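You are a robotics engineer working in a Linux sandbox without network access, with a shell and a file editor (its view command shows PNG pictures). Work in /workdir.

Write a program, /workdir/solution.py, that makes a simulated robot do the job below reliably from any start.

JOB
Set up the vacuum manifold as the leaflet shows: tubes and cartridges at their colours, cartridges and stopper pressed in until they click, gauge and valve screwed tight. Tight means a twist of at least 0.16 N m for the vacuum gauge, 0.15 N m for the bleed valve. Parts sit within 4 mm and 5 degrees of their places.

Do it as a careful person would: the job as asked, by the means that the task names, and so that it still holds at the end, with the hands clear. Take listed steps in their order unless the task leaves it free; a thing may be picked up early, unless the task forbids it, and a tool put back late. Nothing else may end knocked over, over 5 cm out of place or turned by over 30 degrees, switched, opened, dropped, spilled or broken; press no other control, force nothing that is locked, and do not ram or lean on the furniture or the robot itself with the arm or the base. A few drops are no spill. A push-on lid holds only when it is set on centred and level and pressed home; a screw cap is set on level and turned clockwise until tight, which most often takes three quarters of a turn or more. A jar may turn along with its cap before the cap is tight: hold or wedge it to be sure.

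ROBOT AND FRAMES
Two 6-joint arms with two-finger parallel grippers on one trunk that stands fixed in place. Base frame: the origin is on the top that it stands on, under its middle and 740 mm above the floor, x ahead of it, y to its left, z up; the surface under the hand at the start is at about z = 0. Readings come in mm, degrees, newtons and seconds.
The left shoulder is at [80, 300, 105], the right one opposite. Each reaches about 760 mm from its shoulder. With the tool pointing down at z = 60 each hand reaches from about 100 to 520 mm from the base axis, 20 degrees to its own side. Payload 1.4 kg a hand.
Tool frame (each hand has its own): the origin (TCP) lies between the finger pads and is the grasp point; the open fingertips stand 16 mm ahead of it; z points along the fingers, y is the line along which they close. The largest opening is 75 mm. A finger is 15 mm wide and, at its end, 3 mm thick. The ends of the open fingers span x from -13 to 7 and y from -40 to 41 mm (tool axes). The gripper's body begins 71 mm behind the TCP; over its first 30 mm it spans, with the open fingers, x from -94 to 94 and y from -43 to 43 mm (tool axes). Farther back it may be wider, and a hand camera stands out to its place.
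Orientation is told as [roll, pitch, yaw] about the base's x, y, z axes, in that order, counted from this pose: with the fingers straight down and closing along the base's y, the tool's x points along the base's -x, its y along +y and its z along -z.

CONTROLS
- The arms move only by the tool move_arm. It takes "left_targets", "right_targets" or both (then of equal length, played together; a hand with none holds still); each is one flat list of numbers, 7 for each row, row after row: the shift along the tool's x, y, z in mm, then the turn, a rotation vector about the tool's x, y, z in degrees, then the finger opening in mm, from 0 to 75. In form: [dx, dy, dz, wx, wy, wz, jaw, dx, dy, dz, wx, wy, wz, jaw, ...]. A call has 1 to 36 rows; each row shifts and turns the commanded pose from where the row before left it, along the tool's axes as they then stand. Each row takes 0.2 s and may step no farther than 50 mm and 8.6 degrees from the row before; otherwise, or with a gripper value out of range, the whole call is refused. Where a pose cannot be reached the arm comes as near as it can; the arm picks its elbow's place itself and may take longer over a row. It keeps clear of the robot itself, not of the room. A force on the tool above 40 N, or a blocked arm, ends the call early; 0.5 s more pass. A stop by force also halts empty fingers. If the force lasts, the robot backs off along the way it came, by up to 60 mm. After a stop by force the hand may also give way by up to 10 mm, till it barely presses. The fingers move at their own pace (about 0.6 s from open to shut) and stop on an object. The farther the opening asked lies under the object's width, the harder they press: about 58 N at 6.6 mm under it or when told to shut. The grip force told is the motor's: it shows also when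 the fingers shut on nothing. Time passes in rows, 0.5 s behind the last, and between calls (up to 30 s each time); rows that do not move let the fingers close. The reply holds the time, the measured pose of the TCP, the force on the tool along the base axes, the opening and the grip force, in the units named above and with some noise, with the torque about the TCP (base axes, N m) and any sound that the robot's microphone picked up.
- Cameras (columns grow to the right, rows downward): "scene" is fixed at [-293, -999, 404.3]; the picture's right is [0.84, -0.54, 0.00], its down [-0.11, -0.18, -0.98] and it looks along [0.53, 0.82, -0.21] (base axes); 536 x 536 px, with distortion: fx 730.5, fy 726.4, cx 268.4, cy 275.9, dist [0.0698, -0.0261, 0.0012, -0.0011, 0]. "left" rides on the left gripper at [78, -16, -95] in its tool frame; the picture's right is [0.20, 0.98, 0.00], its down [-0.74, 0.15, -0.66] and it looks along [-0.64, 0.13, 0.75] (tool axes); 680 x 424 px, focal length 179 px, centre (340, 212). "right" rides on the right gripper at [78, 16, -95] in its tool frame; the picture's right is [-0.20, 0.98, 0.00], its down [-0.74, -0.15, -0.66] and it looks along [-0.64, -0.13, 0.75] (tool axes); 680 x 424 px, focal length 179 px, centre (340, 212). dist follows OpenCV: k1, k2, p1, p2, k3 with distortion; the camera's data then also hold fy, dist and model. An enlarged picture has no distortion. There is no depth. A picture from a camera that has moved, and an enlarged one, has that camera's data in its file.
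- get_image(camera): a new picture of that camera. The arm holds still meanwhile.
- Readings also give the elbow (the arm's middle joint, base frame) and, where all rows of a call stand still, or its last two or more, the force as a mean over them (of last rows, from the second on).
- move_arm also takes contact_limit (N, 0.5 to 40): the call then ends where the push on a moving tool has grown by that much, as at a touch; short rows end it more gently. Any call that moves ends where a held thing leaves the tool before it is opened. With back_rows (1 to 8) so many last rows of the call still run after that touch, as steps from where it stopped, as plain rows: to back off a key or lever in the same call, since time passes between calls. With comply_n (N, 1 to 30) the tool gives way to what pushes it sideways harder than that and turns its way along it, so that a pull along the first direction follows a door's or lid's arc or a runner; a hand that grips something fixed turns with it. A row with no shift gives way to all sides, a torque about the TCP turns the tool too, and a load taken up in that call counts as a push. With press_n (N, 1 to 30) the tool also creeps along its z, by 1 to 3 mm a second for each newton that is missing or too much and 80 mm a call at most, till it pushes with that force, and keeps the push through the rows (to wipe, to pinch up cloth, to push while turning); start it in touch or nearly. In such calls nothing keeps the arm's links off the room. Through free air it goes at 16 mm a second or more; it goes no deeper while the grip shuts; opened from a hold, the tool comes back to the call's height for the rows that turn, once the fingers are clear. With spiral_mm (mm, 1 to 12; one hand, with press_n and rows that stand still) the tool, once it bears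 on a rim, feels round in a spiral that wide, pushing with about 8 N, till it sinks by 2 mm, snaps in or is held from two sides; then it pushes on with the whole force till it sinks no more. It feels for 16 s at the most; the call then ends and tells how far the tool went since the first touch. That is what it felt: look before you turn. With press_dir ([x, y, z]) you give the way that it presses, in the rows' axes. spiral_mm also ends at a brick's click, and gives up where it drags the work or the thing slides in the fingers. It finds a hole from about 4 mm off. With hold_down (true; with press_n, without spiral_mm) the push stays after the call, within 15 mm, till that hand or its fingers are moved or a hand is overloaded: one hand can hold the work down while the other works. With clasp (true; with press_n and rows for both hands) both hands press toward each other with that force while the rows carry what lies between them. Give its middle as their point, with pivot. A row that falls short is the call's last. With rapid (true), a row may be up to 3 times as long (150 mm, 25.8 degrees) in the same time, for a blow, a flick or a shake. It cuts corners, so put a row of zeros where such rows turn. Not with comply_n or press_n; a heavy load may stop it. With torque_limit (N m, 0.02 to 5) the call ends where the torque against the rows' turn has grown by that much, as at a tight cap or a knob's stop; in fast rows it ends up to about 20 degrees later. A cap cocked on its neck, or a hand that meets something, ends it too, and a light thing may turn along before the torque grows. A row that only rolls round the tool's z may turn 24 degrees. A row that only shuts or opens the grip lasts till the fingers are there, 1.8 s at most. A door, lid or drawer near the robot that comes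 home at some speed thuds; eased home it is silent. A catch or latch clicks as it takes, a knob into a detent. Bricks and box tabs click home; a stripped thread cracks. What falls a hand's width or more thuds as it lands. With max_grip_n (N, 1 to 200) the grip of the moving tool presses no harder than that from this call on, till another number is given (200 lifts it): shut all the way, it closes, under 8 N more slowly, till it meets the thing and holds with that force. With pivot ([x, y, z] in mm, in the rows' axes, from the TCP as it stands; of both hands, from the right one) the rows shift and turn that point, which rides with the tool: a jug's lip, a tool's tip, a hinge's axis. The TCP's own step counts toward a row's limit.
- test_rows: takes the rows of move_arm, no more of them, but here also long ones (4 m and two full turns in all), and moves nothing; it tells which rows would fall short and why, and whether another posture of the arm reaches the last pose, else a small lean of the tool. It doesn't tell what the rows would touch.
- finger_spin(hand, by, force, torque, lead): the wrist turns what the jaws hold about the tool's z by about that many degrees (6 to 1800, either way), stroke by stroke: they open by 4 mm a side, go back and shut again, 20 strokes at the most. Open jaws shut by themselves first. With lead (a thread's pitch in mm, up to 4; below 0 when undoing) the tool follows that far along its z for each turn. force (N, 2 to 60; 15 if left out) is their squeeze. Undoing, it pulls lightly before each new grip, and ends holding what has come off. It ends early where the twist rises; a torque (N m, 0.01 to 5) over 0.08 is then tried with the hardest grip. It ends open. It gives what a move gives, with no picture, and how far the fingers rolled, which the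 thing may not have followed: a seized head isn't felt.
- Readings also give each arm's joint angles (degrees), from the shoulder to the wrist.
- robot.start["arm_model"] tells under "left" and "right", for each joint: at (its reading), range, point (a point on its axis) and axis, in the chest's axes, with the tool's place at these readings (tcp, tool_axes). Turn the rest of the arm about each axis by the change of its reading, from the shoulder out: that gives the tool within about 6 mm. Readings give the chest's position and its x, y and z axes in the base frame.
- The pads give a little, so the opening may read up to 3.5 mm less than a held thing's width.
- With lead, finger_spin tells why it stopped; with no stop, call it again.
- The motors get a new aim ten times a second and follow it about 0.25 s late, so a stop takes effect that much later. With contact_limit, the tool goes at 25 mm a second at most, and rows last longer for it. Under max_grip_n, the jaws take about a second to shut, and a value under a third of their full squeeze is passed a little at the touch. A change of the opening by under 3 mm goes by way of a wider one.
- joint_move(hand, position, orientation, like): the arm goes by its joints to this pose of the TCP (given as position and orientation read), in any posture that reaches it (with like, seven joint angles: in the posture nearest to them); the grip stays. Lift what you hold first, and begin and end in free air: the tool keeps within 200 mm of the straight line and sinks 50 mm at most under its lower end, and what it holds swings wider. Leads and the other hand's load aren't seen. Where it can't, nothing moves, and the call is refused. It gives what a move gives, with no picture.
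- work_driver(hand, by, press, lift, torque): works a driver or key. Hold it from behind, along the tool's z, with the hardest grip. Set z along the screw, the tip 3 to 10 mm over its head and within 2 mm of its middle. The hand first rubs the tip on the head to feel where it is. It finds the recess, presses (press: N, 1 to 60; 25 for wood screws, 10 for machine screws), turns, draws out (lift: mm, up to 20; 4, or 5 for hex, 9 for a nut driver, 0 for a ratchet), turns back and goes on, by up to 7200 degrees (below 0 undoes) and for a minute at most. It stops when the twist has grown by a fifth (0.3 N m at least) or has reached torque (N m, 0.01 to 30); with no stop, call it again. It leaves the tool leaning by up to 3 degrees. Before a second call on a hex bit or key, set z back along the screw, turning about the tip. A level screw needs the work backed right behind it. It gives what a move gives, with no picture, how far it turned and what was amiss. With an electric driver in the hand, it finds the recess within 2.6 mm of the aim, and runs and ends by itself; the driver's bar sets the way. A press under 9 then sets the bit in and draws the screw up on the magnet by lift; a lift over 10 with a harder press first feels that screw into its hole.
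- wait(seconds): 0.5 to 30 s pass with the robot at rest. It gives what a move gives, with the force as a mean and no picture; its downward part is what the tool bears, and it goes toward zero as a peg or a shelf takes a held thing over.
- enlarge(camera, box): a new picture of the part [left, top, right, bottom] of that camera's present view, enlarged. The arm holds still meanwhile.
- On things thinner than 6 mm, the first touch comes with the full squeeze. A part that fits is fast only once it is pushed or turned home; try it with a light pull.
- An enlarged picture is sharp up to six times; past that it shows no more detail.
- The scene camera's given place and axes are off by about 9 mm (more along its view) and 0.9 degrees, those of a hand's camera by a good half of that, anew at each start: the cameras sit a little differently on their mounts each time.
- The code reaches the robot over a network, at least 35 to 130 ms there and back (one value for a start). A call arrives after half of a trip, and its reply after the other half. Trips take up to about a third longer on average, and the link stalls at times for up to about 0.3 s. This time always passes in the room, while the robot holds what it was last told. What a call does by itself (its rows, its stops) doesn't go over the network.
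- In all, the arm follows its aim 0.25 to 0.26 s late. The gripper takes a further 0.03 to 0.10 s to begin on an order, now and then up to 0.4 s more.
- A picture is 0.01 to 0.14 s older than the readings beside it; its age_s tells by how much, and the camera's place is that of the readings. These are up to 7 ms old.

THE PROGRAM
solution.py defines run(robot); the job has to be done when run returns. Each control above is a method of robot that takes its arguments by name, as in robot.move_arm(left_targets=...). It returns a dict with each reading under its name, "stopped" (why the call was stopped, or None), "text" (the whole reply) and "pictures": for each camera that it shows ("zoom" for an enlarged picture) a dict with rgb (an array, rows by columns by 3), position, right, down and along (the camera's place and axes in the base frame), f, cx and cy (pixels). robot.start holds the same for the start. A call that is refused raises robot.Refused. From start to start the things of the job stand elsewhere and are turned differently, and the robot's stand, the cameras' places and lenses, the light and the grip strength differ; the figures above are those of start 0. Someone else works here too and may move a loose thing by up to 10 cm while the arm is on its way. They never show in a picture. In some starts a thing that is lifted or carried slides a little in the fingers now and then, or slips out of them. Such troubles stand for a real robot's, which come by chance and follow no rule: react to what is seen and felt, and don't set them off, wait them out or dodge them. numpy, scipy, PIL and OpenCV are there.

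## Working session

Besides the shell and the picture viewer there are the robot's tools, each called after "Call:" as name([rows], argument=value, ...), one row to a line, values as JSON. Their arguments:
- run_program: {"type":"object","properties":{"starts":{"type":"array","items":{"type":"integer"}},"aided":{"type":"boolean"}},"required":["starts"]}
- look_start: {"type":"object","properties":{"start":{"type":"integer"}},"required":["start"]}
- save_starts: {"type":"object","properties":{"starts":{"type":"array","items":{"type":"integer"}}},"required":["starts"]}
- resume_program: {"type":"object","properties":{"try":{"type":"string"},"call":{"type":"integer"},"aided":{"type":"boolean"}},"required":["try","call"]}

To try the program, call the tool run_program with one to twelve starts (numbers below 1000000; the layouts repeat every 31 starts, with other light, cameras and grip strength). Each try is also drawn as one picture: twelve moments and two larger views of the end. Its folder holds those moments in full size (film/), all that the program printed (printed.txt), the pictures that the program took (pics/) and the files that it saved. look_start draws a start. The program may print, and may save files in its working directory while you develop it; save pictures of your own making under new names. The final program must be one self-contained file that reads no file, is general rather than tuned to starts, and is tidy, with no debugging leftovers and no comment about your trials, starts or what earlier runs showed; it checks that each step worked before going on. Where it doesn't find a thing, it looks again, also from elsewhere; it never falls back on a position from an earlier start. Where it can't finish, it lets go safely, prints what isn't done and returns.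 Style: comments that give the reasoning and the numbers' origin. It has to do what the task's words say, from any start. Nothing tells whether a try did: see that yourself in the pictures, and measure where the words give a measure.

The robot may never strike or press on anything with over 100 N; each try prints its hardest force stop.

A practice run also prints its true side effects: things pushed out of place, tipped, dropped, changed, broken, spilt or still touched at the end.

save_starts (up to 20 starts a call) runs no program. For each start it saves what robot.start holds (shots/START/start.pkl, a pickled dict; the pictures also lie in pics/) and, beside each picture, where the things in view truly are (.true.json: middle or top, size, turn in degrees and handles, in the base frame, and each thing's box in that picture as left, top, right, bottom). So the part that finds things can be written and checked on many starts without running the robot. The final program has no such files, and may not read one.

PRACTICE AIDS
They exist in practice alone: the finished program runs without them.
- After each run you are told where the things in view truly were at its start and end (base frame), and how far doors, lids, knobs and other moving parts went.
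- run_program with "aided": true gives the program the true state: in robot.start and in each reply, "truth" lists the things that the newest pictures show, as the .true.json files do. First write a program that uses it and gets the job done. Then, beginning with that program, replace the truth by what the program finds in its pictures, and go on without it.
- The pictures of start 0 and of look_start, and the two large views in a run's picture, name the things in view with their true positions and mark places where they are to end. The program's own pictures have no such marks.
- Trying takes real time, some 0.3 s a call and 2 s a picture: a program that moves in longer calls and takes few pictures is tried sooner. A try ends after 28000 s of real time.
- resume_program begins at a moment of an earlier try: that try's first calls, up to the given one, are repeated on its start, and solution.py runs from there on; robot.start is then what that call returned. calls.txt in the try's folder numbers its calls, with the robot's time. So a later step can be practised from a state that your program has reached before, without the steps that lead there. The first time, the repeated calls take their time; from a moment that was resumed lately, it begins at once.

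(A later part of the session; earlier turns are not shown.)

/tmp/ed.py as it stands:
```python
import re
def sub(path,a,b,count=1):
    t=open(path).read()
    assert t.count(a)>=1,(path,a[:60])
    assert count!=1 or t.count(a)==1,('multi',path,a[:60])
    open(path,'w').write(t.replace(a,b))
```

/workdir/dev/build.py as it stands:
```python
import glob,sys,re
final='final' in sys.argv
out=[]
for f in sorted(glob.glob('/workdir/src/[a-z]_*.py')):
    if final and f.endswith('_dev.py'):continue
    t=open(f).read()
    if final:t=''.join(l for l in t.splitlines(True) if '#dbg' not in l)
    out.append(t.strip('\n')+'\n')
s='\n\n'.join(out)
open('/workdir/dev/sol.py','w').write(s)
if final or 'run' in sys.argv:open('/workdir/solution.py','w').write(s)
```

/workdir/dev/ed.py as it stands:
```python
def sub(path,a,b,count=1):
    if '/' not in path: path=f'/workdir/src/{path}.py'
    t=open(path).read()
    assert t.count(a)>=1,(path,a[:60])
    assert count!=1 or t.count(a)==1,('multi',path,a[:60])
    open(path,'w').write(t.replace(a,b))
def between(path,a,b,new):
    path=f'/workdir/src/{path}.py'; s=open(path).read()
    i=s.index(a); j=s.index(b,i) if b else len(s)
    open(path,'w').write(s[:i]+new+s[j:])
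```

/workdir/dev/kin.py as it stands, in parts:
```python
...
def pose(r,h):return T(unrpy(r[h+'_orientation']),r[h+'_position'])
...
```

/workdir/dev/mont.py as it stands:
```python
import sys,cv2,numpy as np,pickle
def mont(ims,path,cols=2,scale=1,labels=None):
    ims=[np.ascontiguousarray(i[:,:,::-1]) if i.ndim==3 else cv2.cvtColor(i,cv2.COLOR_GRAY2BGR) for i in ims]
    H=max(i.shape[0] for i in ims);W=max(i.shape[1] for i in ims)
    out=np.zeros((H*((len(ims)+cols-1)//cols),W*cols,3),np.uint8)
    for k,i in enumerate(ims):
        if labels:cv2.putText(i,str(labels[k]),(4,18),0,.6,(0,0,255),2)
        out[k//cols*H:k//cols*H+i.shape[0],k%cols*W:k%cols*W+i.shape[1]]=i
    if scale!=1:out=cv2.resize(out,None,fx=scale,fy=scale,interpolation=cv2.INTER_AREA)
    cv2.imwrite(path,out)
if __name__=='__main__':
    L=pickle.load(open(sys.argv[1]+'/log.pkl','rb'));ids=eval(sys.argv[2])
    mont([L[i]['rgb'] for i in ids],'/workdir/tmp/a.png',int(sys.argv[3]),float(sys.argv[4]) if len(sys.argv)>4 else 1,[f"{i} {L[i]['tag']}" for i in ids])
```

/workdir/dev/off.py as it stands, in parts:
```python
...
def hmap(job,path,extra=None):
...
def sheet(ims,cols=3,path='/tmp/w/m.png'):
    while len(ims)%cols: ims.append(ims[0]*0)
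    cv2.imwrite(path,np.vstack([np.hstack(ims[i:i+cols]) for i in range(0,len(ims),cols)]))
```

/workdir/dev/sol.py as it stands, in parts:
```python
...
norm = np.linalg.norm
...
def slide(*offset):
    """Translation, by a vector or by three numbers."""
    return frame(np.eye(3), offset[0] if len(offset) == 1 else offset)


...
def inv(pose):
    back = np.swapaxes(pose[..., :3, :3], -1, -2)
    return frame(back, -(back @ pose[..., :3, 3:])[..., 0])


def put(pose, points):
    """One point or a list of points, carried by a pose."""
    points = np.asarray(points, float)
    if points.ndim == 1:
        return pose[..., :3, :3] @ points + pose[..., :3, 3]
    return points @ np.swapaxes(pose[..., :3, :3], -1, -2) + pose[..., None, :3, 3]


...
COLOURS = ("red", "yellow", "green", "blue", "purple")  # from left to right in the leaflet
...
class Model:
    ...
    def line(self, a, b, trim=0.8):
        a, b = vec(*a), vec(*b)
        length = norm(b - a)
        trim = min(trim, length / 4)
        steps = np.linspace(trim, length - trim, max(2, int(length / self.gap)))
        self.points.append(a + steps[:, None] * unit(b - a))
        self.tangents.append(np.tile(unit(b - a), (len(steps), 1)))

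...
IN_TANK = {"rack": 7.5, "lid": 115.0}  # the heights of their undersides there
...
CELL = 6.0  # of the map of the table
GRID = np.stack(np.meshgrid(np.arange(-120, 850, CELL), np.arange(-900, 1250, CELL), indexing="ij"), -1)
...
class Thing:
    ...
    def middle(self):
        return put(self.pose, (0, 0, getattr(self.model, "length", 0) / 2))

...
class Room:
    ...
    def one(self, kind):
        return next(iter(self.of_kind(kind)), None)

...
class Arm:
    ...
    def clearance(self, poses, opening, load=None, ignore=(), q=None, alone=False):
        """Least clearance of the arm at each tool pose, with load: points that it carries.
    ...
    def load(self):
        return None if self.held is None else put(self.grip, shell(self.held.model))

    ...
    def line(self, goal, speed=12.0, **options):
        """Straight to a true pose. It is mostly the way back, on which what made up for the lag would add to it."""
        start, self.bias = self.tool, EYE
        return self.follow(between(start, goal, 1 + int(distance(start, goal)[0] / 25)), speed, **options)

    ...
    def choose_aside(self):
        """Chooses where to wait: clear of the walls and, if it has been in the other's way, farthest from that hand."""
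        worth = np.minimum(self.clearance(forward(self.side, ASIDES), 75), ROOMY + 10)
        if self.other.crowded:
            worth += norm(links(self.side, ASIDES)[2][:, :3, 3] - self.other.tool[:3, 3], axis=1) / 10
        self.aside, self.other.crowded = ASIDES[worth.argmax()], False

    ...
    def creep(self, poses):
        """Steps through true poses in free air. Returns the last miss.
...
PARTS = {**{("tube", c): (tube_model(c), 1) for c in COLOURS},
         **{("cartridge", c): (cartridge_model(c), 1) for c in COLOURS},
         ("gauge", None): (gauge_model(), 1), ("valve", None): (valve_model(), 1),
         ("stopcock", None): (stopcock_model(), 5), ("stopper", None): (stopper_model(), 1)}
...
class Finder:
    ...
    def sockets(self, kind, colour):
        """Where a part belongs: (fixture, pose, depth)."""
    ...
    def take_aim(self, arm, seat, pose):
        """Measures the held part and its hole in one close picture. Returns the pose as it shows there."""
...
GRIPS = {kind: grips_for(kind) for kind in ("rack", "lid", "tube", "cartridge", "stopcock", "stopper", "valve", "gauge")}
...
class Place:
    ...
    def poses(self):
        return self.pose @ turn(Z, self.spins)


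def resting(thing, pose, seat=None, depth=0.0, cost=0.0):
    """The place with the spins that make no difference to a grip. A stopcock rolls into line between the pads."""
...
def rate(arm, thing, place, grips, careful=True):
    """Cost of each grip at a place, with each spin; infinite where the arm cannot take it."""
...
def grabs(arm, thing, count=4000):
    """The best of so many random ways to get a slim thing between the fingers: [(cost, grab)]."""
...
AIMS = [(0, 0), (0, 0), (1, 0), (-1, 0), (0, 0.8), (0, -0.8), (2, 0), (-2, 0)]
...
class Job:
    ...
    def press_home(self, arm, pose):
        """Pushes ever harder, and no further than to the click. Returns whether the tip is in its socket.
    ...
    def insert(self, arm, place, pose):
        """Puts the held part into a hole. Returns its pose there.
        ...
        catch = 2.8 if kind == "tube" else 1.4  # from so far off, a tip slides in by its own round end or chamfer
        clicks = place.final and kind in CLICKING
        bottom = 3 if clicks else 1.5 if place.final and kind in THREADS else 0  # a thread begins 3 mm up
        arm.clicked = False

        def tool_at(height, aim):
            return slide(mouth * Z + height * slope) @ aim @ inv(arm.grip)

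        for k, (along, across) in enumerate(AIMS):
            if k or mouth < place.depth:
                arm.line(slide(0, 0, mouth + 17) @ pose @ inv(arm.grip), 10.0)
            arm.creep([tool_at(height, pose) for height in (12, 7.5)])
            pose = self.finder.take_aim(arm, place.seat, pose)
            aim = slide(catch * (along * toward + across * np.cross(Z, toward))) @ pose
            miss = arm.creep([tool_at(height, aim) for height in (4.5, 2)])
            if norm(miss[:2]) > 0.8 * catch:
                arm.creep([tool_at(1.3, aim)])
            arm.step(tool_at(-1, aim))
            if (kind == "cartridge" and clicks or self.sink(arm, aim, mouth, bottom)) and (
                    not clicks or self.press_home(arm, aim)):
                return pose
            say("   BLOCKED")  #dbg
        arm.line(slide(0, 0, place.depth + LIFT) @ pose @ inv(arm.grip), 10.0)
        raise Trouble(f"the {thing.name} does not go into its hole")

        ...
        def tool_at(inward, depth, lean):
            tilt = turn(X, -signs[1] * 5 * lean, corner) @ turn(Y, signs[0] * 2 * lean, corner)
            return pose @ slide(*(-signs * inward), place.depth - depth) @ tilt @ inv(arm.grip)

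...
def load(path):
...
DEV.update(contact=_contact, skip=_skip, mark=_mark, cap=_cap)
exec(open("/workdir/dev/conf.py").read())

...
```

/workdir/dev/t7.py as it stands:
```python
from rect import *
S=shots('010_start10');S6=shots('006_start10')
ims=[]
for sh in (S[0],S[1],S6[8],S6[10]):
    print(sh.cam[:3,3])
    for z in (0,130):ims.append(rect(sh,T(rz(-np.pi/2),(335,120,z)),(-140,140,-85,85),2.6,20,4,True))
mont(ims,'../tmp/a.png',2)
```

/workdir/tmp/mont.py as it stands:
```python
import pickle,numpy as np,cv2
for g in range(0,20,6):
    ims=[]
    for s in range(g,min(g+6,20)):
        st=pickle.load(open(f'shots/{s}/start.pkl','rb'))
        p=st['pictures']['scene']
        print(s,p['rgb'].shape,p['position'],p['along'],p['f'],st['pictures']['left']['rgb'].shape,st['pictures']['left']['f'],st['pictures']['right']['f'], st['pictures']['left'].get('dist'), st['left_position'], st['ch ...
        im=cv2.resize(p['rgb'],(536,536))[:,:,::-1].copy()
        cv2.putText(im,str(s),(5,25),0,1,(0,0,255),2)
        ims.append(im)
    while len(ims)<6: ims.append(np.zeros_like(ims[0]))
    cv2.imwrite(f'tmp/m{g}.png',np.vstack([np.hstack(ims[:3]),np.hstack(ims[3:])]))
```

```bash
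cd /workdir; head -70 runs/030_start15/say.txt | cut -c1-220; ls runs/030_start15/fit
```

```text
[464] plan gauge 0.8 hops 1 left slant 30.0 w 42 51.0 first 0.4
[466]   fit 222 block g0.84 n367 p0.00 [224.7 278.7   0.9]
[466]    residual 1.5
[467]   fit 223 gauge g0.95 n280 p0.65 [249.2 323.5  14.5]
[467]    moved by [-0.2 -0.5  0.1] tilt 1.0
[468]       step [ 0.5 -2.   0.3]
[469]       step [ 0.3 -0.3  0.3]
[470]       step [ 0.1  0.  -1. ]
[471]       step [0.  0.2 0.2]
[472]       step [-0.6 -0.6  0.5]
[473]    closed 40.6 of 42 grip 52.3
[475]   fit 224 held gauge g0.94 n282 p0.00 [249.7 320.9  37.3]
[475]    grip changed [-0.2  0.3 -0.4] [ 0.   0.1 -0.1] t 0.94 tip [-0.   0.3  0.5] 
[477]   fit 225 held gauge g0.89 n280 p0.00 [302.2 631.4 143.9]
[477]    grip changed [ 0.1 -0.2 -0.4] [-0.  -1.1  0.1] t 1.0 tip [0.5 0.  0.3] 
[478]   fit 226 lid g0.97 n236 p0.00 [278.  558.  115.1]
[478]    residual 1.3
[479]       step [ 1.3  0.1 -2.8]
[480]       step [-1.2 -2.5 -1.4]
[481]   fit 227 held gauge g0.91 n283 p0.00 [297.6 629.  139.3]
[481]    grip changed [-0.3  0.2  0. ] [ 0.   0.6 -0. ] t 1.0 tip [-0.2  0.1  0.1] 
[481]   fit 227 aim lid g0.91 n70 p0.00 [278.  558.  115.1]
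[481]    aim changed [0.2 0.1 0.2]
[482]       step [-1.5  0.2  1.3]
[483]       step [ 0.1 -0.4  0.2]
[484]       step [-0.1 -0.1  2.4]
[485]       step [ 0.2 -0.3  0. ]
[486]       step [0.3 0.  2.7]
[486]    arc 90 -20
[487]    stroke 30 Tz 0.1 F [-3.6 -4.6  0.2] [ 1.3 -0.1  3.8] 40.6 27.6
[489]       step [-1.   0.7  2.1]
[490]       step [-0.3 -0.2  0.7]
[491]    stroke 139 Tz 0.1 F [-1.5 -1.8  0.3] [-0.7  0.5  1.6] 40.6 19.9
[493]       step [-0.5  0.5  1.5]
[494]       step [-0.8 -0.4 -1.4]
[495]    stroke 249 Tz 0.1 F [-2.5 -6.9  0.1] [-0.2  0.5  1.2] 40.6 26.2
[497]       step [-1.   0.2  2.3]
[498]       step [0.1 0.3 0.9]
[499]    stroke 358 Tz 0.09 F [-5.5 -7.9 -0.5] [-0.7  0.7  0.1] 40.9 21.2
[501]    stroke 468 Tz 0.09 F [-4.5 -8.  -1.5] [0.7 0.9 2.2] 40.9 20.5
[503]    stroke 577 Tz 0.08 F [-2.9 -6.9  0.3] [-0.2  1.1  1.9] 41.2 20.5
[505]    stroke 686 Tz 0.09 F [-4.7 -8.9  1.1] [-0.4  1.2  2.2] 40.9 20.3
[507]    stroke 796 Tz 0.09 F [-4.2 -7.6  0.6] [-0.2  1.1  1.9] 40.6 20.1
[509]    stroke 905 Tz 0.07 F [-2.7 -6.5 -0.4] [-0.4  1.4  2.4] 40.6 19.9
[511]    stroke 1015 Tz 0.08 F [-3.5 -6.  -0.1] [-0.6  1.8  1.6] 40.9 20.4
[513]    [773s l torqu0.24 max_g24] F [2.4 3.8 3.4] T [-0.09, -0.01, -0.18] e [0.3 1.2 1.5] [ 1.9 -1.1 40.6] w 40.9 stopped in row 12 (left hand): the torque grew by the amount asked; the commanded pose is now the measur
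[513]    stroke 1085 Tz -0.18 F [2.4 3.8 3.4] [-0.6  2.1  2.7] 40.9 20.7
[514]    confirm Tz 0.56
[515]    [776s l ] F [1.6 1.4 2.5] T [-0.02, 0.0, 0.03] e [0.3 2.2 0.2] [ 0.7 -0.9  9. ] w 56.1 left hand out of reach, approached as far as the arm can: row 1 (row 1: the arm can't take that pose from this posture; shor
[518]   fit 228 lid g0.89 n252 p0.00 [277.3 559.7 115.1]
[518]    residual 4.4
[519]   fit 229 gauge g0.94 n285 p0.65 [302.2 635.  122.8]
[519]    moved by [-0.8  1.  -0.5] tilt 0.8
[519]    left gauge [-1.   1.5 -0.4]
[519] CHECKPOINT c519
[519] plan valve 0.6 hops 1 left slant 22.5 w 25.8 34.8 first 0.3
[521]   fit 230 block g0.84 n408 p0.00 [225.3 279.4   1.3]
[521]    residual 1.7
[522]   fit 231 valve g0.89 n151 p0.98 [248.6 234.1  14.6]
[522]    moved by [ 0.1 -0.1  0.7] tilt 0.1
[523]       step [ 0.1  0.4 -0.3]
[524]       step [0.3 1.2 0.9]
[525]       step [ 0.8  0.8 -0.5]
[526]       step [-0.2 -0.3 -1.1]
[527]       step [1.1 0.2 0.1]
[528]    closed 24.8 of 25.8 grip 53.1
[530]   fit 232 held valve g0.98 n132 p0.00 [249.  235.4  36.3]
[530]    grip changed [-0.6  0.3  0.6] [ 0.3  2.1 -0.2] t 1.0 tip [-0.5  0.1 -0.3] 
[532]   fit 233 held valve g0.98 n132 p0.00 [297.3 481.3 145.6]
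[532]    grip changed [-0.  -0.1  0. ] [-0.  -0.2  0. ] t 1.0 tip [ 0.2 -0.  -0. ] 
0222_block.jpg
0223_gauge.jpg
0224_heldgauge.jpg
0225_heldgauge.jpg
0226_lid.jpg
0227_aimlid.jpg
0227_heldgauge.jpg
0228_lid.jpg
0229_gauge.jpg
0230_block.jpg
0231_valve.jpg
0232_heldvalve.jpg
0233_heldvalve.jpg
0234_lid.jpg
0235_aimlid.jpg
0235_heldvalve.jpg
0236_lid.jpg
0237_valve.jpg
```

```bash
cd /workdir; cat > /tmp/w/e2.py <<'EOF'
import sys; sys.path.insert(0,'/workdir/dev')
from ed import *
between('j_job','''        for k, (along, across) in enumerate(AIMS):''','''            miss = arm.creep([tool_at(height, aim) for height in (4.5, 2)])''','''        seen = pose
        for k, (along, across) in enumerate(AIMS):
            if k or mouth < place.depth:
                arm.line(slide(0, 0, mouth + 17) @ seen @ inv(arm.grip), 10.0)
            arm.creep([tool_at(height, seen) for height in (12, 7.5)])
            seen = self.finder.take_aim(arm, place.seat, pose)
            aim = slide(catch * (along * toward + across * np.cross(Z, toward))) @ seen
''')
sub('j_job','''                    not clicks or self.press_home(arm, aim)):
                return pose
''','''                    not clicks or self.press_home(arm, aim)):
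                return seen
''')
EOF
python3 /tmp/w/e2.py; cat /tmp/w/t7.py; for s in 10 14 18; do echo == $s; grep -n "askew\|^\[[0-9]*\] twist\|REVIEW stopcock" runs/028_start$s/say.txt | cut -c1-140; done
```

```text
import sys,pickle,glob
run=sys.argv[1]; key=sys.argv[2]; last=None
import numpy as np
for f in sorted(glob.glob(f'/workdir/runs/{run}/log/*.pkl')):
    d=pickle.load(open(f,'rb'))
    for t in d['truth'] or []:
        if key in t['name']:
            v=np.r_[t['centre'],t['yaw']]
            if last is None or abs(v-last).max()>0.9: print(f[-8:-4],t['name'],v,t.get('tilt')); last=v
== 10
518:[548]    askew -87.3
519:[548] twist -87 right 50 13 -90 35 0.6
538:[562]    askew 0.9
596:[607]    askew -93.5
597:[607] twist -94 right 40 13 -100 25 0.5
616:[623]    askew -0.4
673:[668]    askew -111.1
674:[668] twist -111 left 50 22 -95 10 3.0
693:[682]    askew -16.7
694:[682] twist -17 left 40 13 -105 15 0.5
713:[696]    askew 0.2
770:[740]    askew -30.3
771:[740] twist -30 left 40 13 -115 5 1.9
790:[754]    askew -0.6
1040:[965]    askew -99.6
1041:[965] twist -100 right 40 13 -95 15 0.9
1060:[979]    askew -2.0
== 14
602:[614]    askew -111.2
603:[614] twist -111 left 30 22 -35 5 8.0
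622:[628]    askew -73.5
623:[628] twist -74 left 30 13 -85 35 0.4
642:[642]    askew 0.4
717:[698]    askew -95.4
718:[698] twist -95 left 30 13 -110 15 0.7
737:[712]    askew 0.3
811:[772]    askew -86.6
812:[772] twist -87 left 40 13 -105 15 0.5
831:[786]    askew 0.2
893:[833]    askew -93.1
894:[833] twist -93 left 30 13 -110 0 1.7
913:[847]    askew 2.0
990:[904]    askew -94.0
991:[904] twist -94 left 30 22 -30 85 7.4
1010:[919]    askew -62.9
1011:[919] twist -63 left 40 13 -85 20 0.5
1030:[933]    askew -0.1
1250:[1083] REVIEW stopcock [-16.7 -19.2  -0.5] 0.1 -0.5
1261:[1087] REVIEW stopcock [ 17.1 -19.4  -0.6] 0.5 3.2
1267:[1089] REVIEW stopcock [-84.7 -18.8  -1.2] 0.1 -0.2
1273:[1091] REVIEW stopcock [ 50.9 -18.8  -0.9] 0.3 -0.1
1279:[1093] REVIEW stopcock [-51.1 -18.2  -1.4] 0.2 -0.1
== 18
535:[604]    askew -92.1
536:[604] twist -92 left 40 13 -105 0 2.4
555:[618]    askew 1.4
647:[691]    askew -100.7
648:[691] twist -101 left 30 13 -115 10 1.1
667:[705]    askew 0.6
724:[749]    askew -79.7
725:[749] twist -80 left 30 13 -100 25 0.4
744:[763]    askew 1.7
793:[798]    askew -109.1
794:[798] twist -109 left 20 22 -45 75 8.6
813:[812]    askew -64.0
814:[812] twist -64 left 30 13 -85 30 0.4
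833:[826]    askew -0.5
891:[871]    askew -99.0
892:[871] twist -99 left 30 22 -35 80 7.5
911:[885]    askew -59.6
912:[885] twist -60 left 40 13 -80 25 0.5
931:[899]    askew -3.1
932:[899] twist -3 left 30 13 -25 80 0.4
951:[913]    askew 0.1
1174:[1065] REVIEW stopcock [-84.8 -18.7  -1.3] 0.2 1.5
1190:[1071] REVIEW stopcock [-50.6 -19.1  -1.3] 0.1 0.4
1196:[1073] REVIEW stopcock [-17.1 -19.1  -0.9] 0.2 0.7
1202:[1075] REVIEW stopcock [ 50.9 -19.   -1.1] 0.2 0.0
1208:[1077] REVIEW stopcock [ 17.  -18.9  -0.8] 0.3 -0.4
```

```bash
cd /workdir; cat > /tmp/w/t11.py <<'EOF'
import sys,pickle,glob
import numpy as np
np.set_printoptions(precision=1,suppress=True)
run=sys.argv[1]; last={}
for f in sorted(glob.glob(f'/workdir/runs/{run}/log/*.pkl')):
    d=pickle.load(open(f,'rb'))
    for t in d['truth'] or []:
        if ('stopcock' in t['name'] and 135<t['centre'][2]<143) or 'lid' in t['name'] and t['centre'][2]>130:
            k=(t['name'],round(t['centre'][1]/34)) if 'stop' in t['name'] else 'lid'
            v=np.r_[t['centre'],t['yaw']]
            if k not in last or abs(v-last[k]).max()>0.9: print(f[-8:-4],k,v); last[k]=v
EOF
python3 /tmp/w/t11.py 028_start10; grep -n "plan .*cartridge\|aim stopcock\|BLOCK\|TROUBLE" runs/028_start10/say.txt | cut -c1-150 | tail -40
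```

```text
0163 lid [326. 114. 157. -90.]
0164 lid [327. 111. 138. -90.]
0174 lid [328. 111. 138. -90.]
0182 lid [327. 111. 138. -90.]
0193 ('stopcock', 3) [308.  94. 140.  -4.]
0197 lid [328. 111. 138. -90.]
0197 ('stopcock', 3) [309.  94. 140. -92.]
0206 ('stopcock', 2) [309.  60. 140.   4.]
0210 ('stopcock', 2) [309.  60. 140. -89.]
0219 ('stopcock', 5) [310. 162. 140.  21.]
0223 ('stopcock', 5) [309. 162. 140. -76.]
0227 ('stopcock', 5) [309. 162. 140. -90.]
0236 ('stopcock', 6) [309. 195. 140. -60.]
0240 ('stopcock', 6) [309. 196. 140. -89.]
0240 ('stopcock', 5) [309. 161. 140. -90.]
0240 ('stopcock', 3) [309.  93. 140. -92.]
0247 ('stopcock', 3) [309.  93. 140. -88.]
0249 ('stopcock', 3) [309.  93. 140. -86.]
0250 ('stopcock', 5) [309. 162. 140. -90.]
0275 lid [328. 110. 138. -90.]
0275 ('stopcock', 6) [309. 195. 140. -89.]
0275 ('stopcock', 5) [309. 161. 140. -90.]
0275 ('stopcock', 2) [309.  59. 140. -89.]
0286 ('stopcock', 4) [309. 127. 140.  11.]
0290 ('stopcock', 4) [309. 127. 140. -87.]
0298 ('stopcock', 6) [309. 195. 140. -88.]
0306 ('stopcock', 3) [309.  93. 140. -85.]
0313 ('stopcock', 2) [309.  59. 140. -90.]
205:[265] TROUBLE the green tube does not show where it was left
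819:[777]    BLOCKED
832:[787]    BLOCKED
845:[797]    BLOCKED
858:[807]    BLOCKED
867:[813] TROUBLE something holds the right hand back
915:[860] TROUBLE the lid does not show under the stopper
1062:[979] plan red cartridge 3.9 hops 1 left slant 45.0 w 20.8 29.8 first 1.6
1085:[997]   fit 297 aim stopcock g0.83 n150 p0.00 [303.8 189.9 113.8]
1100:[1007] plan blue cartridge 0.9 hops 1 right slant 37.5 w 20.8 29.8 first 0.5
1123:[1025]   fit 305 aim stopcock g0.70 n152 p0.00 [301.8  87.8 114.4]
1138:[1035] plan purple cartridge 10.9 hops 1 left slant -50 w 15.5 24.5 first 1.8
1159:[1053]   fit 312 aim stopcock g0.00 n0 p0.00 [301.7  53.5 112.8]
1175:[1064] plan green cartridge 10.5 hops 1 right slant -50 w 15.5 24.5 first 0.5
1196:[1083]   fit 319 aim stopcock g0.00 n0 p0.00 [302.7 122.2 113.6]
1213:[1094] plan yellow cartridge 18.8 hops 2 right slant 115 w 15.5 24.5 first 0.9
1217:[1097] TROUBLE the right arm was stopped on its way: out of reach
1220:[1098] plan yellow cartridge 20.9 hops 2 right slant 127 w 15.5 24.5 first 3.1
1221:[1098] plan yellow cartridge 20.9 hops 2 right slant 127 w 15.5 24.5 first 3.1
1225:[1101] TROUBLE the right arm was stopped on its way: out of reach
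1228:[1102] plan yellow cartridge 21.3 hops 2 right slant 115 w 15.5 24.5 first 3.4
1229:[1102] plan yellow cartridge 20.7 hops 2 right slant 0 w 0 28.0 first 3.4
1233:[1105] TROUBLE the right arm was stopped on its way: out of reach
1236:[1106] plan yellow cartridge 21.3 hops 2 right slant 115 w 15.5 24.5 first 3.4
1237:[1106] plan yellow cartridge 21.3 hops 2 right slant 115 w 15.5 24.5 first 3.4
1241:[1109] TROUBLE the right arm was stopped on its way: out of reach
1244:[1110] plan yellow cartridge 23.4 hops 2 right slant 127 w 15.5 24.5 first 5.6
1245:[1110] plan yellow cartridge 23.4 hops 2 right slant 127 w 15.5 24.5 first 5.6
1249:[1113] TROUBLE the right arm was stopped on its way: out of reach
1252:[1114] plan yellow cartridge 23.8 hops 2 right slant 115 w 15.5 24.5 first 5.9
1253:[1114] plan yellow cartridge 22.9 hops 2 right slant 0 w 0 28.0 first 5.6
1257:[1117] TROUBLE the right arm was stopped on its way: out of reach
```

```bash
cd /workdir; cat dev/off.py; cat dev/fake.py | head -120; for s in $(seq 0 19); do ls -d runs/*_start$s/found.pkl 2>/dev/null | tail -1; done
```

```text
import sys; sys.path.insert(0,'/workdir/dev')
import sol
from sol import *
from mont import mont
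import pickle,glob
def getshot(run,n,job=None):
    d=pickle.load(open(f'{run}/log/{n:04d}.pkl','rb'))
    p=dict(d['meta']); p['rgb']=cv2.imdecode(d['png'],1)
    s=Shot(p,d['gains']); s.side,s.q,s.cam,s.screens,s.number=d['side'],d['q'],d['cam'],list(d['screens']),n
    s.d=d
    if job is not None: s.cam=job.calibration.camera(s.side,s.q,s.read)
    return s
def hmap(job,path,extra=None):
    r=job.room
    im=cv2.applyColorMap(np.clip(r.heights*255/200,0,255).astype('u1'),cv2.COLORMAP_JET)
    im[(r.heights==0)&~r.floor]=(40,40,40); im[(r.heights==0)&r.floor]=(200,200,200)
    k=4
    im=cv2.resize(im,None,fx=k,fy=k,interpolation=cv2.INTER_NEAREST)
    def px(p): return (int((p[1]-GRID[0,0,1])/CELL*k),int((p[0]-GRID[0,0,0])/CELL*k))
    for t in r.things:
        for pc in t.model.pieces:
            pts=np.array([px(p) for p in put(t.pose,pc)],'i'); cv2.polylines(im,[cv2.convexHull(pts)],True,(0,120,0),1)
    for p in extra or []: cv2.circle(im,px(p),4,(255,0,255),-1)
    im=np.ascontiguousarray(im[::-1,::-1]); cv2.imwrite(path,im)
def moves(run):
    out=[]
    with open(f'/workdir/runs/{run}/moves.pkl','rb') as f:
        while True:
            try: out.append(pickle.load(f))
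            except EOFError: return out
def crop(shot,model,pose,size=(450,450),pad=25,color=True):
    pts,uv,nm=outline(model,shot,pose)
    c=(uv.min(0)+uv.max(0))/2; h=max(np.ptp(uv,axis=0)/np.array(size))*(1+pad/100)
    M=np.array([[1/h,0,size[0]/2-c[0]/h],[0,1/h,size[1]/2-c[1]/h]])
    im=cv2.warpAffine(np.ascontiguousarray(shot.rgb[...,::-1]),M,size,flags=cv2.INTER_CUBIC)
    e,g=snap(shot.layer(model.layer),uv,nm,2)
    for p,a,b in zip(uv@M[:,:2].T+M[:,2],e,g):
        cv2.circle(im,tuple((p*16).round().astype(int).tolist()),12,(0,255,0) if abs(a)<1 and b>model.faint else (0,0,255),-1,cv2.LINE_AA,4)
    cv2.putText(im,str(shot.number),(4,18),0,.6,(0,255,255),2)
    return im
def sheet(ims,cols=3,path='/tmp/w/m.png'):
    while len(ims)%cols: ims.append(ims[0]*0)
    cv2.imwrite(path,np.vstack([np.hstack(ims[i:i+cols]) for i in range(0,len(ims),cols)]))
"""Kinematic dry run of the job on a found.pkl: vision stubbed."""
import sys; sys.path.insert(0,'/workdir/dev')
from off import *
import os,time,traceback
os.makedirs('/tmp/w/fake',exist_ok=True); os.chdir('/tmp/w/fake')
class Refused(Exception): pass
class Fake:
    Refused=Refused; start={}
    def __init__(s,job):
        s.job=job; s.pose={a.name:a.command for a in job.arms}; s.w={a.name:a.width for a in job.arms}; s.strokes=0; s.rows=0
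    def move_arm(s,**kw):
        name='left' if 'left_targets' in kw else 'right'; rows=np.reshape(kw[name+'_targets'],(-1,7)); stopped=None
        arm=[a for a in s.job.arms if a.name==name][0]
        assert len(rows)<=36
        if 'torque_limit' in kw:
            s.strokes+=1
            if s.strokes%11==0: rows=rows[:3]; stopped='torque'
        for r in rows:
            assert norm(r[:3])<=50 and norm(r[3:6])<=8.6,r
            nxt=s.pose[name]@exp6(np.r_[r[:3],np.radians(r[3:6])]); s.rows+=1
            if margin(inverse(arm.side,nxt))<-10:
                print('   UNREACHABLE',DEV['calls'],inverse(arm.side,s.pose[name]),[f.name for f in traceback.extract_stack()[-8:-2]],nxt[:3,3].round(),margin(inverse(arm.side,s.pose[name]))); stopped='out of reach'; break
            s.pose[name]=nxt
        s.w[name]=rows[-1,6] if rows[-1,6]>0 else getattr(s,'width',0)
        out=dict(stopped=stopped,text='heard: snap' if arm.held is not None and arm.held.kind in('stopper','cartridge') and s.snap else '',time=0)
        for a in s.job.arms:
            p=s.pose[a.name]; q=np.nan_to_num(inverse(a.side,p))
            out.update({a.name+'_position':p[:3,3],a.name+'_orientation':Rotation.from_matrix((p@inv(TOOL_DOWN))[:3,:3]).as_euler('xyz',degrees=True),
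              a.name+'_joint angles':np.insert(q,2,0),a.name+'_width':s.w[a.name],a.name+'_grasp_force':50,a.name+'_contact_force':[0,0,0],a.name+'_ft_torque':[0,0,.4]})
        return out
    snap=True
def fake(path,quiet=False):
    job=load(path)[0]; DEV['calls']=0
    open('say.txt','w').close()
    f=Fake(job); r=Counted(f)
    for a in job.arms: a.robot=r; a.note=lambda *a: None
    F=job.finder
    F.check=lambda *a,**k: True; F.check_grip=lambda *a,**k: True; F.check_large=lambda arm,t,*a: Fit(t.pose); F.take_aim=lambda arm,seat,pose: pose
    F.refind=lambda *a: None; F.acquaint=lambda *a: None; F.missing=lambda: []
    pick=job.pick
    def p(arm,thing,grip,tool):
        f.width=(grip.width or 15)-1; c=DEV.get('cost',(0,))[0]
        if not quiet or c>10: print(f"  {DEV['calls']} {thing.name} cost {c:.1f} {arm.name} slant {grip.slant:.0f} w {grip.width:.0f} at",thing.middle.round())
        DEV['cost']=(0,)
        return pick(arm,thing,grip,tool)
    job.pick=p
    DEV['mark']=lambda *a: None; sol.dump=lambda *a,**k: None
    t=time.time()
    try:
        job.choose_asides(); job.assemble(); job.withdraw()
    except Trouble as e: print('STOP',e)
    print(path.split('/')[-2],'calls',DEV['calls'],'rows',f.rows,'cpu',round(time.time()-t))
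    return job
if __name__=='__main__':
    for r in sys.argv[1:]:
        if r!='-q': fake('/workdir/runs/'+r+('' if r.endswith('pkl') else '/found.pkl'),'-q' in sys.argv)
runs/017_start0/found.pkl
runs/025_start1/found.pkl
runs/025_start2/found.pkl
runs/025_start3/found.pkl
runs/028_start4/found.pkl
runs/026_start5/found.pkl
runs/028_start6/found.pkl
runs/028_start7/found.pkl
runs/026_start8/found.pkl
runs/017_start9/found.pkl
runs/028_start10/found.pkl
runs/028_start11/found.pkl
runs/026_start12/found.pkl
runs/026_start13/found.pkl
runs/028_start14/found.pkl
runs/028_start15/found.pkl
runs/028_start16/found.pkl
runs/028_start18/found.pkl
```

```bash
cd /workdir; sed -i 's/job.choose_asides(); job.assemble()/[a.choose_aside() for a in job.arms]; job.assemble()/' dev/fake.py; python3 dev/build.py; cat > /tmp/w/t12.py <<'EOF'
import sys; sys.path.insert(0,'/workdir/dev')
from off import *
import os,time
os.chdir('/tmp/w/fake')
for run in sys.argv[1:]:
    job=load(f'/workdir/runs/{run}/found.pkl')[0]; R=job.room
    for a in job.arms: a.choose_aside()
    tank=R.one('tank')
    if tank is None: continue
    for k in ('rack','lid'):
        t=R.one(k); t.pose=tank.pose@slide(0,0,IN_TANK[k]); t.seat=tank; t.done=True
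    R.things=[t for t in R.things if t.kind!='tube']
    lid=R.one('lid')
    def first(t):
        best=np.inf
        pl=resting(t,t.pose)
        for a in job.arms:
            best=min(best,rate(a,t,pl,GRIPS[t.kind]).min())
        g=np.inf
        if best>5:
            for a in job.arms:
                g=min([g]+[3+c for _ in range(2) for c,_ in grabs(a,t)])
        return round(best,1),round(g,1)
    loose=[t for t in R.things if t.kind in('stopcock','stopper','cartridge') and t.seat is None and norm(t.middle[:2]-tank.pose[:2,3])<300]
    A=[first(t) for t in loose]
    for k in ('gauge','valve'):
        R.things.append(Thing(k,PARTS[k,None][0],job.finder.sockets(k,None)[0][1]))
    for _,p,_ in job.finder.sockets('stopcock',None): R.things.append(Thing('x',PARTS['stopcock',None][0],p))
    B=[first(t) for t in loose]
    for c in COLOURS: R.things.append(Thing('x',PARTS['cartridge',c][0],job.finder.sockets('cartridge',c)[0][1]))
    C=[first(t) for t in loose]
    for t,a,b,c in zip(loose,A,B,C):
        if min(c)>4: print(run,t.name,put(inv(tank.pose),t.middle).round(),*map(lambda v:tuple(map(float,v)),(a,b,c)),flush=True)
EOF
(python3 /tmp/w/t12.py 017_start0 025_start1 025_start2 025_start3 028_start4 026_start5 028_start6 028_start7 026_start8 > /tmp/w/o1.txt 2>&1 &  python3 /tmp/w/t12.py 017_start9 028_start10 028_start11 026_start12 026_start13 028_start14 028_start15 028_start16 028_start18 > /tmp/w/o2.txt 2>&1; wait); cat /tmp/w/o1.txt /tmp/w/o2.txt | cut -c1-160
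```

```text
017_start0 yellow cartridge [126. 156.   7.] (inf, 5.2) (inf, 4.9) (inf, 5.0)
025_start1 stopcock [-51. 136.   6.] (inf, 5.4) (inf, 4.3) (inf, 4.2)
025_start2 stopcock [-15.  91.   7.] (inf, 4.9) (inf, 5.1) (inf, 4.5)
025_start2 yellow cartridge [147.  50.   9.] (inf, 9.8) (inf, 8.5) (inf, 9.3)
025_start2 stopcock [134. 181.   7.] (inf, 4.7) (inf, 4.2) (inf, 4.6)
025_start3 yellow cartridge [186.  26.   9.] (inf, 4.1) (inf, 4.0) (inf, 4.5)
025_start3 purple cartridge [154.  56.   9.] (inf, 3.6) (inf, 4.3) (inf, 4.8)
028_start4 blue cartridge [260.  29.  10.] (inf, 6.1) (inf, 5.6) (inf, 6.0)
028_start6 yellow cartridge [108. 146.   9.] (inf, 4.4) (inf, 4.3) (inf, 5.3)
028_start6 stopcock [142.  21.   7.] (inf, 10.5) (inf, 8.8) (inf, 8.5)
028_start7 stopcock [ 66. 108.   7.] (inf, 11.7) (inf, 8.7) (inf, 9.8)
026_start8 stopcock [-18. 105.   7.] (inf, 6.4) (inf, 6.1) (inf, 5.4)
026_start8 stopcock [169. 168.   7.] (inf, 12.8) (inf, 12.2) (inf, 10.6)
026_start8 stopcock [222.  66.   7.] (inf, 6.4) (inf, 9.1) (inf, 8.7)
026_start8 red cartridge [218.   4.   9.] (inf, 15.1) (inf, 15.5) (inf, 15.2)
017_start9 stopcock [ 86. 120.   7.] (inf, 4.3) (inf, 4.5) (inf, 4.4)
017_start9 stopcock [ 33. 134.   6.] (inf, 4.5) (inf, 3.7) (inf, 4.6)
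017_start9 yellow cartridge [185.  93.   8.] (inf, 7.0) (inf, 6.9) (inf, 15.0)
017_start9 purple cartridge [249.  10.   9.] (inf, 13.5) (inf, 11.4) (inf, 12.5)
028_start10 stopcock [159. -72.   7.] (inf, 15.0) (inf, 15.1) (inf, 15.0)
028_start11 stopcock [ 62. 104.   7.] (inf, 15.0) (inf, 15.0) (inf, 15.5)
026_start13 stopcock [ 99. 170.   7.] (inf, 15.2) (inf, 14.3) (inf, 15.3)
028_start14 stopcock [181.  33.   7.] (inf, 4.9) (inf, 3.6) (inf, 4.6)
028_start14 stopcock [ 129. -123.    7.] (inf, 6.3) (inf, 5.7) (inf, 4.8)
028_start15 stopcock [ 149. -100.    7.] (inf, 4.0) (inf, 4.2) (inf, 4.2)
028_start15 stopcock [ 250. -139.    7.] (inf, 5.5) (inf, 7.0) (inf, 8.6)
028_start15 blue cartridge [203.   8.   9.] (inf, 15.0) (inf, 15.1) (inf, 15.0)
028_start15 yellow cartridge [182.  36.   9.] (inf, 9.0) (inf, 9.5) (inf, 8.1)
028_start16 stopcock [ 11. 105.   7.] (inf, 10.3) (inf, 8.7) (inf, 9.6)
```

```bash
cd /workdir; cat > /tmp/w/e3.py <<'EOF'
import sys; sys.path.insert(0,'/workdir/dev')
from ed import *
between('h_plan','''    for stage, least in''','''    return [(costs[k], Grab''','''    for stage, least in ((poses[:1], -1), (poses[3:], -1), (poses[1:3], 3)):
        for opening in np.unique(openings[costs < 20]):
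            some = (openings == opening) & (costs < 20)
            gaps = arm.clearance(stage[:, some].reshape(-1, 4, 4), opening, ignore=(thing,), alone=True)
            gaps = gaps.reshape(len(stage), -1).min(0)
            costs[some] += np.where(gaps > least, np.maximum(7 - gaps, 0) ** 2 / 20, np.inf)
''')
EOF
python3 /tmp/w/e3.py; python3 dev/build.py; sed -i 's/for _ in range(2) for c,_ in grabs/for _ in range(4) for c,_ in grabs/; s/if min(c)>4:/if min(c)>7:/' /tmp/w/t12.py
(python3 /tmp/w/t12.py 025_start2 028_start6 028_start7 026_start8 017_start9 > /tmp/w/o1.txt 2>&1 &  python3 /tmp/w/t12.py  028_start10 028_start11 026_start13 028_start15 028_start16 > /tmp/w/o2.txt 2>&1; wait); cat /tmp/w/o1.txt /tmp/w/o2.txt | cut -c1-160
```

```text
028_start6 stopcock [142.  21.   7.] (inf, 9.4) (inf, 11.1) (inf, 10.4)
028_start7 stopcock [ 66. 108.   7.] (inf, 10.8) (inf, 9.7) (inf, 8.0)
026_start8 stopcock [169. 168.   7.] (inf, 7.8) (inf, 9.8) (inf, 10.5)
026_start8 stopcock [222.  66.   7.] (inf, 7.4) (inf, 9.4) (inf, 8.2)
026_start8 red cartridge [218.   4.   9.] (inf, inf) (inf, inf) (inf, inf)
017_start9 purple cartridge [249.  10.   9.] (inf, 9.8) (inf, 10.7) (inf, 11.4)
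028_start10 stopcock [159. -72.   7.] (inf, 13.3) (inf, inf) (inf, 11.7)
028_start11 stopcock [ 62. 104.   7.] (inf, inf) (inf, inf) (inf, inf)
026_start13 stopcock [ 99. 170.   7.] (inf, 14.0) (inf, inf) (inf, 10.1)
028_start15 stopcock [ 250. -139.    7.] (inf, 6.9) (inf, 7.0) (inf, 7.3)
028_start15 blue cartridge [203.   8.   9.] (inf, inf) (inf, 11.3) (inf, 9.5)
028_start15 yellow cartridge [182.  36.   9.] (inf, 8.5) (inf, 8.4) (inf, 8.1)
028_start16 stopcock [ 11. 105.   7.] (inf, 9.7) (inf, 8.0) (inf, 12.8)
```

```bash
cd /workdir; cat > /tmp/w/t13.py <<'EOF'
import sys; sys.path.insert(0,'/workdir/dev')
from off import *
ims=[]
for run,rel in (('028_start11',(62,104)),('026_start8',(218,4)),('028_start10',(159,-72)),('026_start13',(99,170)),('028_start15',(203,8)),('028_start6',(142,21))):
    job=load(f'/workdir/runs/{run}/found.pkl')[0]; tank=job.room.one('tank')
    p=put(tank.pose,(*rel,0)); print(run,p.round(),tank.pose[:3,3].round())
    hmap(job,'/tmp/w/h.png',[p]); im=cv2.imread('/tmp/w/h.png')
    k=4/CELL; cx=im.shape[1]-int((p[1]-GRID[0,0,1])*k)
    cx=int(np.clip(cx,260,im.shape[1]-260)); im=im[130:,cx-260:cx+260].copy(); cv2.putText(im,run,(4,18),0,.6,(0,255,255),2); ims.append(im)
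sheet(ims,3)
EOF
python3 /tmp/w/t13.py
```

```text
028_start11 [428. -66.   0.] [326.  -1.   0.]
026_start8 [ 320. -212.   -0.] [320.   6.  -0.]
028_start10 [246. -54.  -0.] [321. 104.  -0.]
026_start13 [498.   6.   0.] [330. 108.   0.]
028_start15 [284. 355.  -0.] [277. 558.  -0.]
028_start6 [348. -34.  -0.] [326. 108.  -0.]
```

View /tmp/w/m.png

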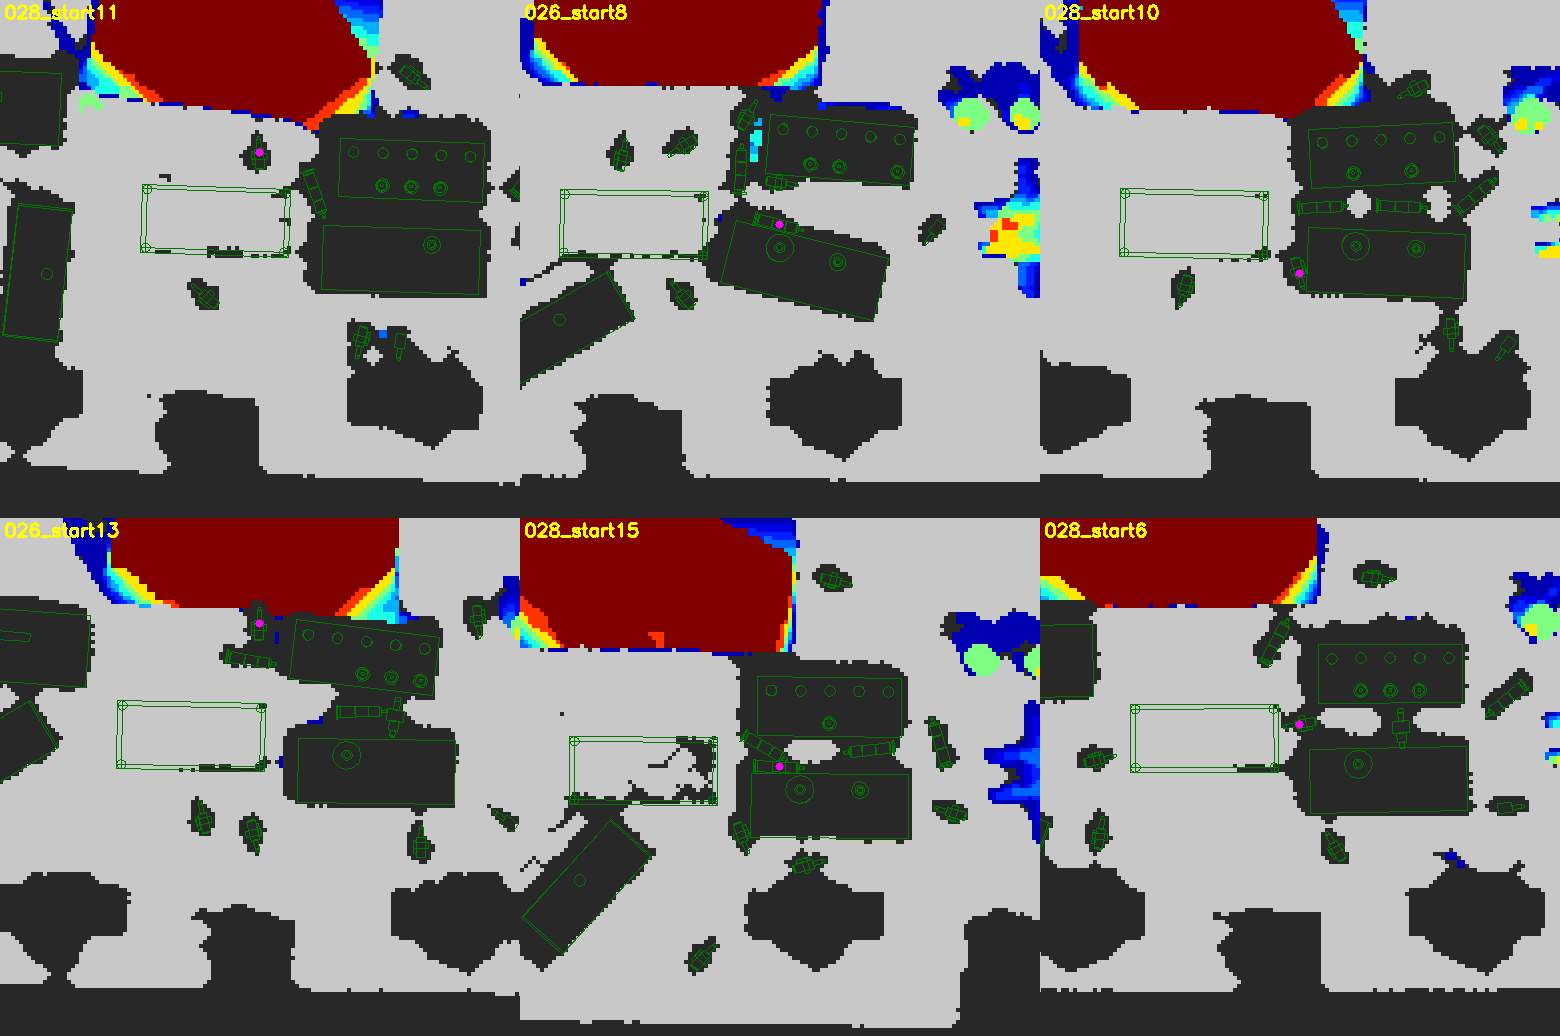

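```bash
cd /workdir; ls shots | tr '\n' ' '; cat > /tmp/w/t14.py <<'EOF'
import json,glob,sys
import numpy as np
for s in range(20):
    T={}
    for f in glob.glob(f'/workdir/shots/{s}/pics/*.true.json'):
        d=json.load(open(f))
        for t in (d if isinstance(d,list) else d.get('things',[])):
            T[(t['name'],tuple(t['centre']))]=t
    for (n,c),t in T.items():
        usual={'stopcock':(6.5,),'cartridge':(9,42),'stopper':(7,),'gauge':(21,40,26.5,20),'valve':(13,44,),'tube':(54,8)}
        for k,z in usual.items():
            if k in n and 'adapter' not in n and 'stand' not in n and min(abs(c[2]-v) for v in z)>1.6: print(s,n,c,{k:v for k,v in t.items() if k not in('name','centre','box')})
EOF
python3 /tmp/w/t14.py | cut -c1-200
```

```text
0 1 10 11 12 13 14 15 16 17 18 19 2 3 4 5 6 7 8 9 8 red cartridge (327.0, -203.0, 31.0) {'size': [21.0, 21.0, 76.0], 'yaw': 168.0, 'tilt': 91, 'foot_top_z': [20.0, 43.0]}
```

```bash
cd /workdir; cat > /tmp/w/t14.py <<'EOF'
import json,glob,sys,pickle
import numpy as np
for s in range(20):
    T={}
    for f in glob.glob(f'/workdir/shots/{s}/pics/*.true.json'):
        d=json.load(open(f))
        for t in (d if isinstance(d,list) else d.get('things',[])):
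            T[(t['name'],tuple(t['centre']))]=t
    runs=sorted(glob.glob(f'/workdir/runs/0[12]*_start{s}/log'))
    for r in runs[-1:]:
      for f in sorted(glob.glob(r+'/*.pkl'))[:110]:
        for t in pickle.load(open(f,'rb')).get('truth') or []: T[(t['name'],tuple(t['centre']))]=t
    out={}
    for (n,c),t in T.items():
        if any(k in n for k in('gauge','valve','stopper')) or ('cartridge' in n and 'stand' not in n and not(abs(c[2]-9)<1.6 or abs(c[2]-42)<1.6)) or ('stopcock' in n and abs(c[2]-6.5)>1.6) or ('collection tube' in n and abs(c[2]-54)>1.5): out.setdefault(n,(c,t.get('tilt'),t['yaw']))
    print(s,'; '.join(f"{n.split()[-1]} {[int(v) for v in c]} t{t} y{y:.0f}" for n,(c,t,y) in sorted(out.items())))
EOF
python3 /tmp/w/t14.py | cut -c1-250
```

```text
0 
1 
2 
3 
4 
5 
6 tube [447, -170, 98] t0 y-90
7 stopper [176, -528, 8] t90 y105
8 cartridge [327, -203, 31] t91 y168
9 
10 
11 
12 
13 
14 stopper [59, 63, 8] t90 y85; gauge [301, 207, 16] t63 y-118
15 
16 
17 
18 tube [418, 156, 99] t0 y-93
19 
```

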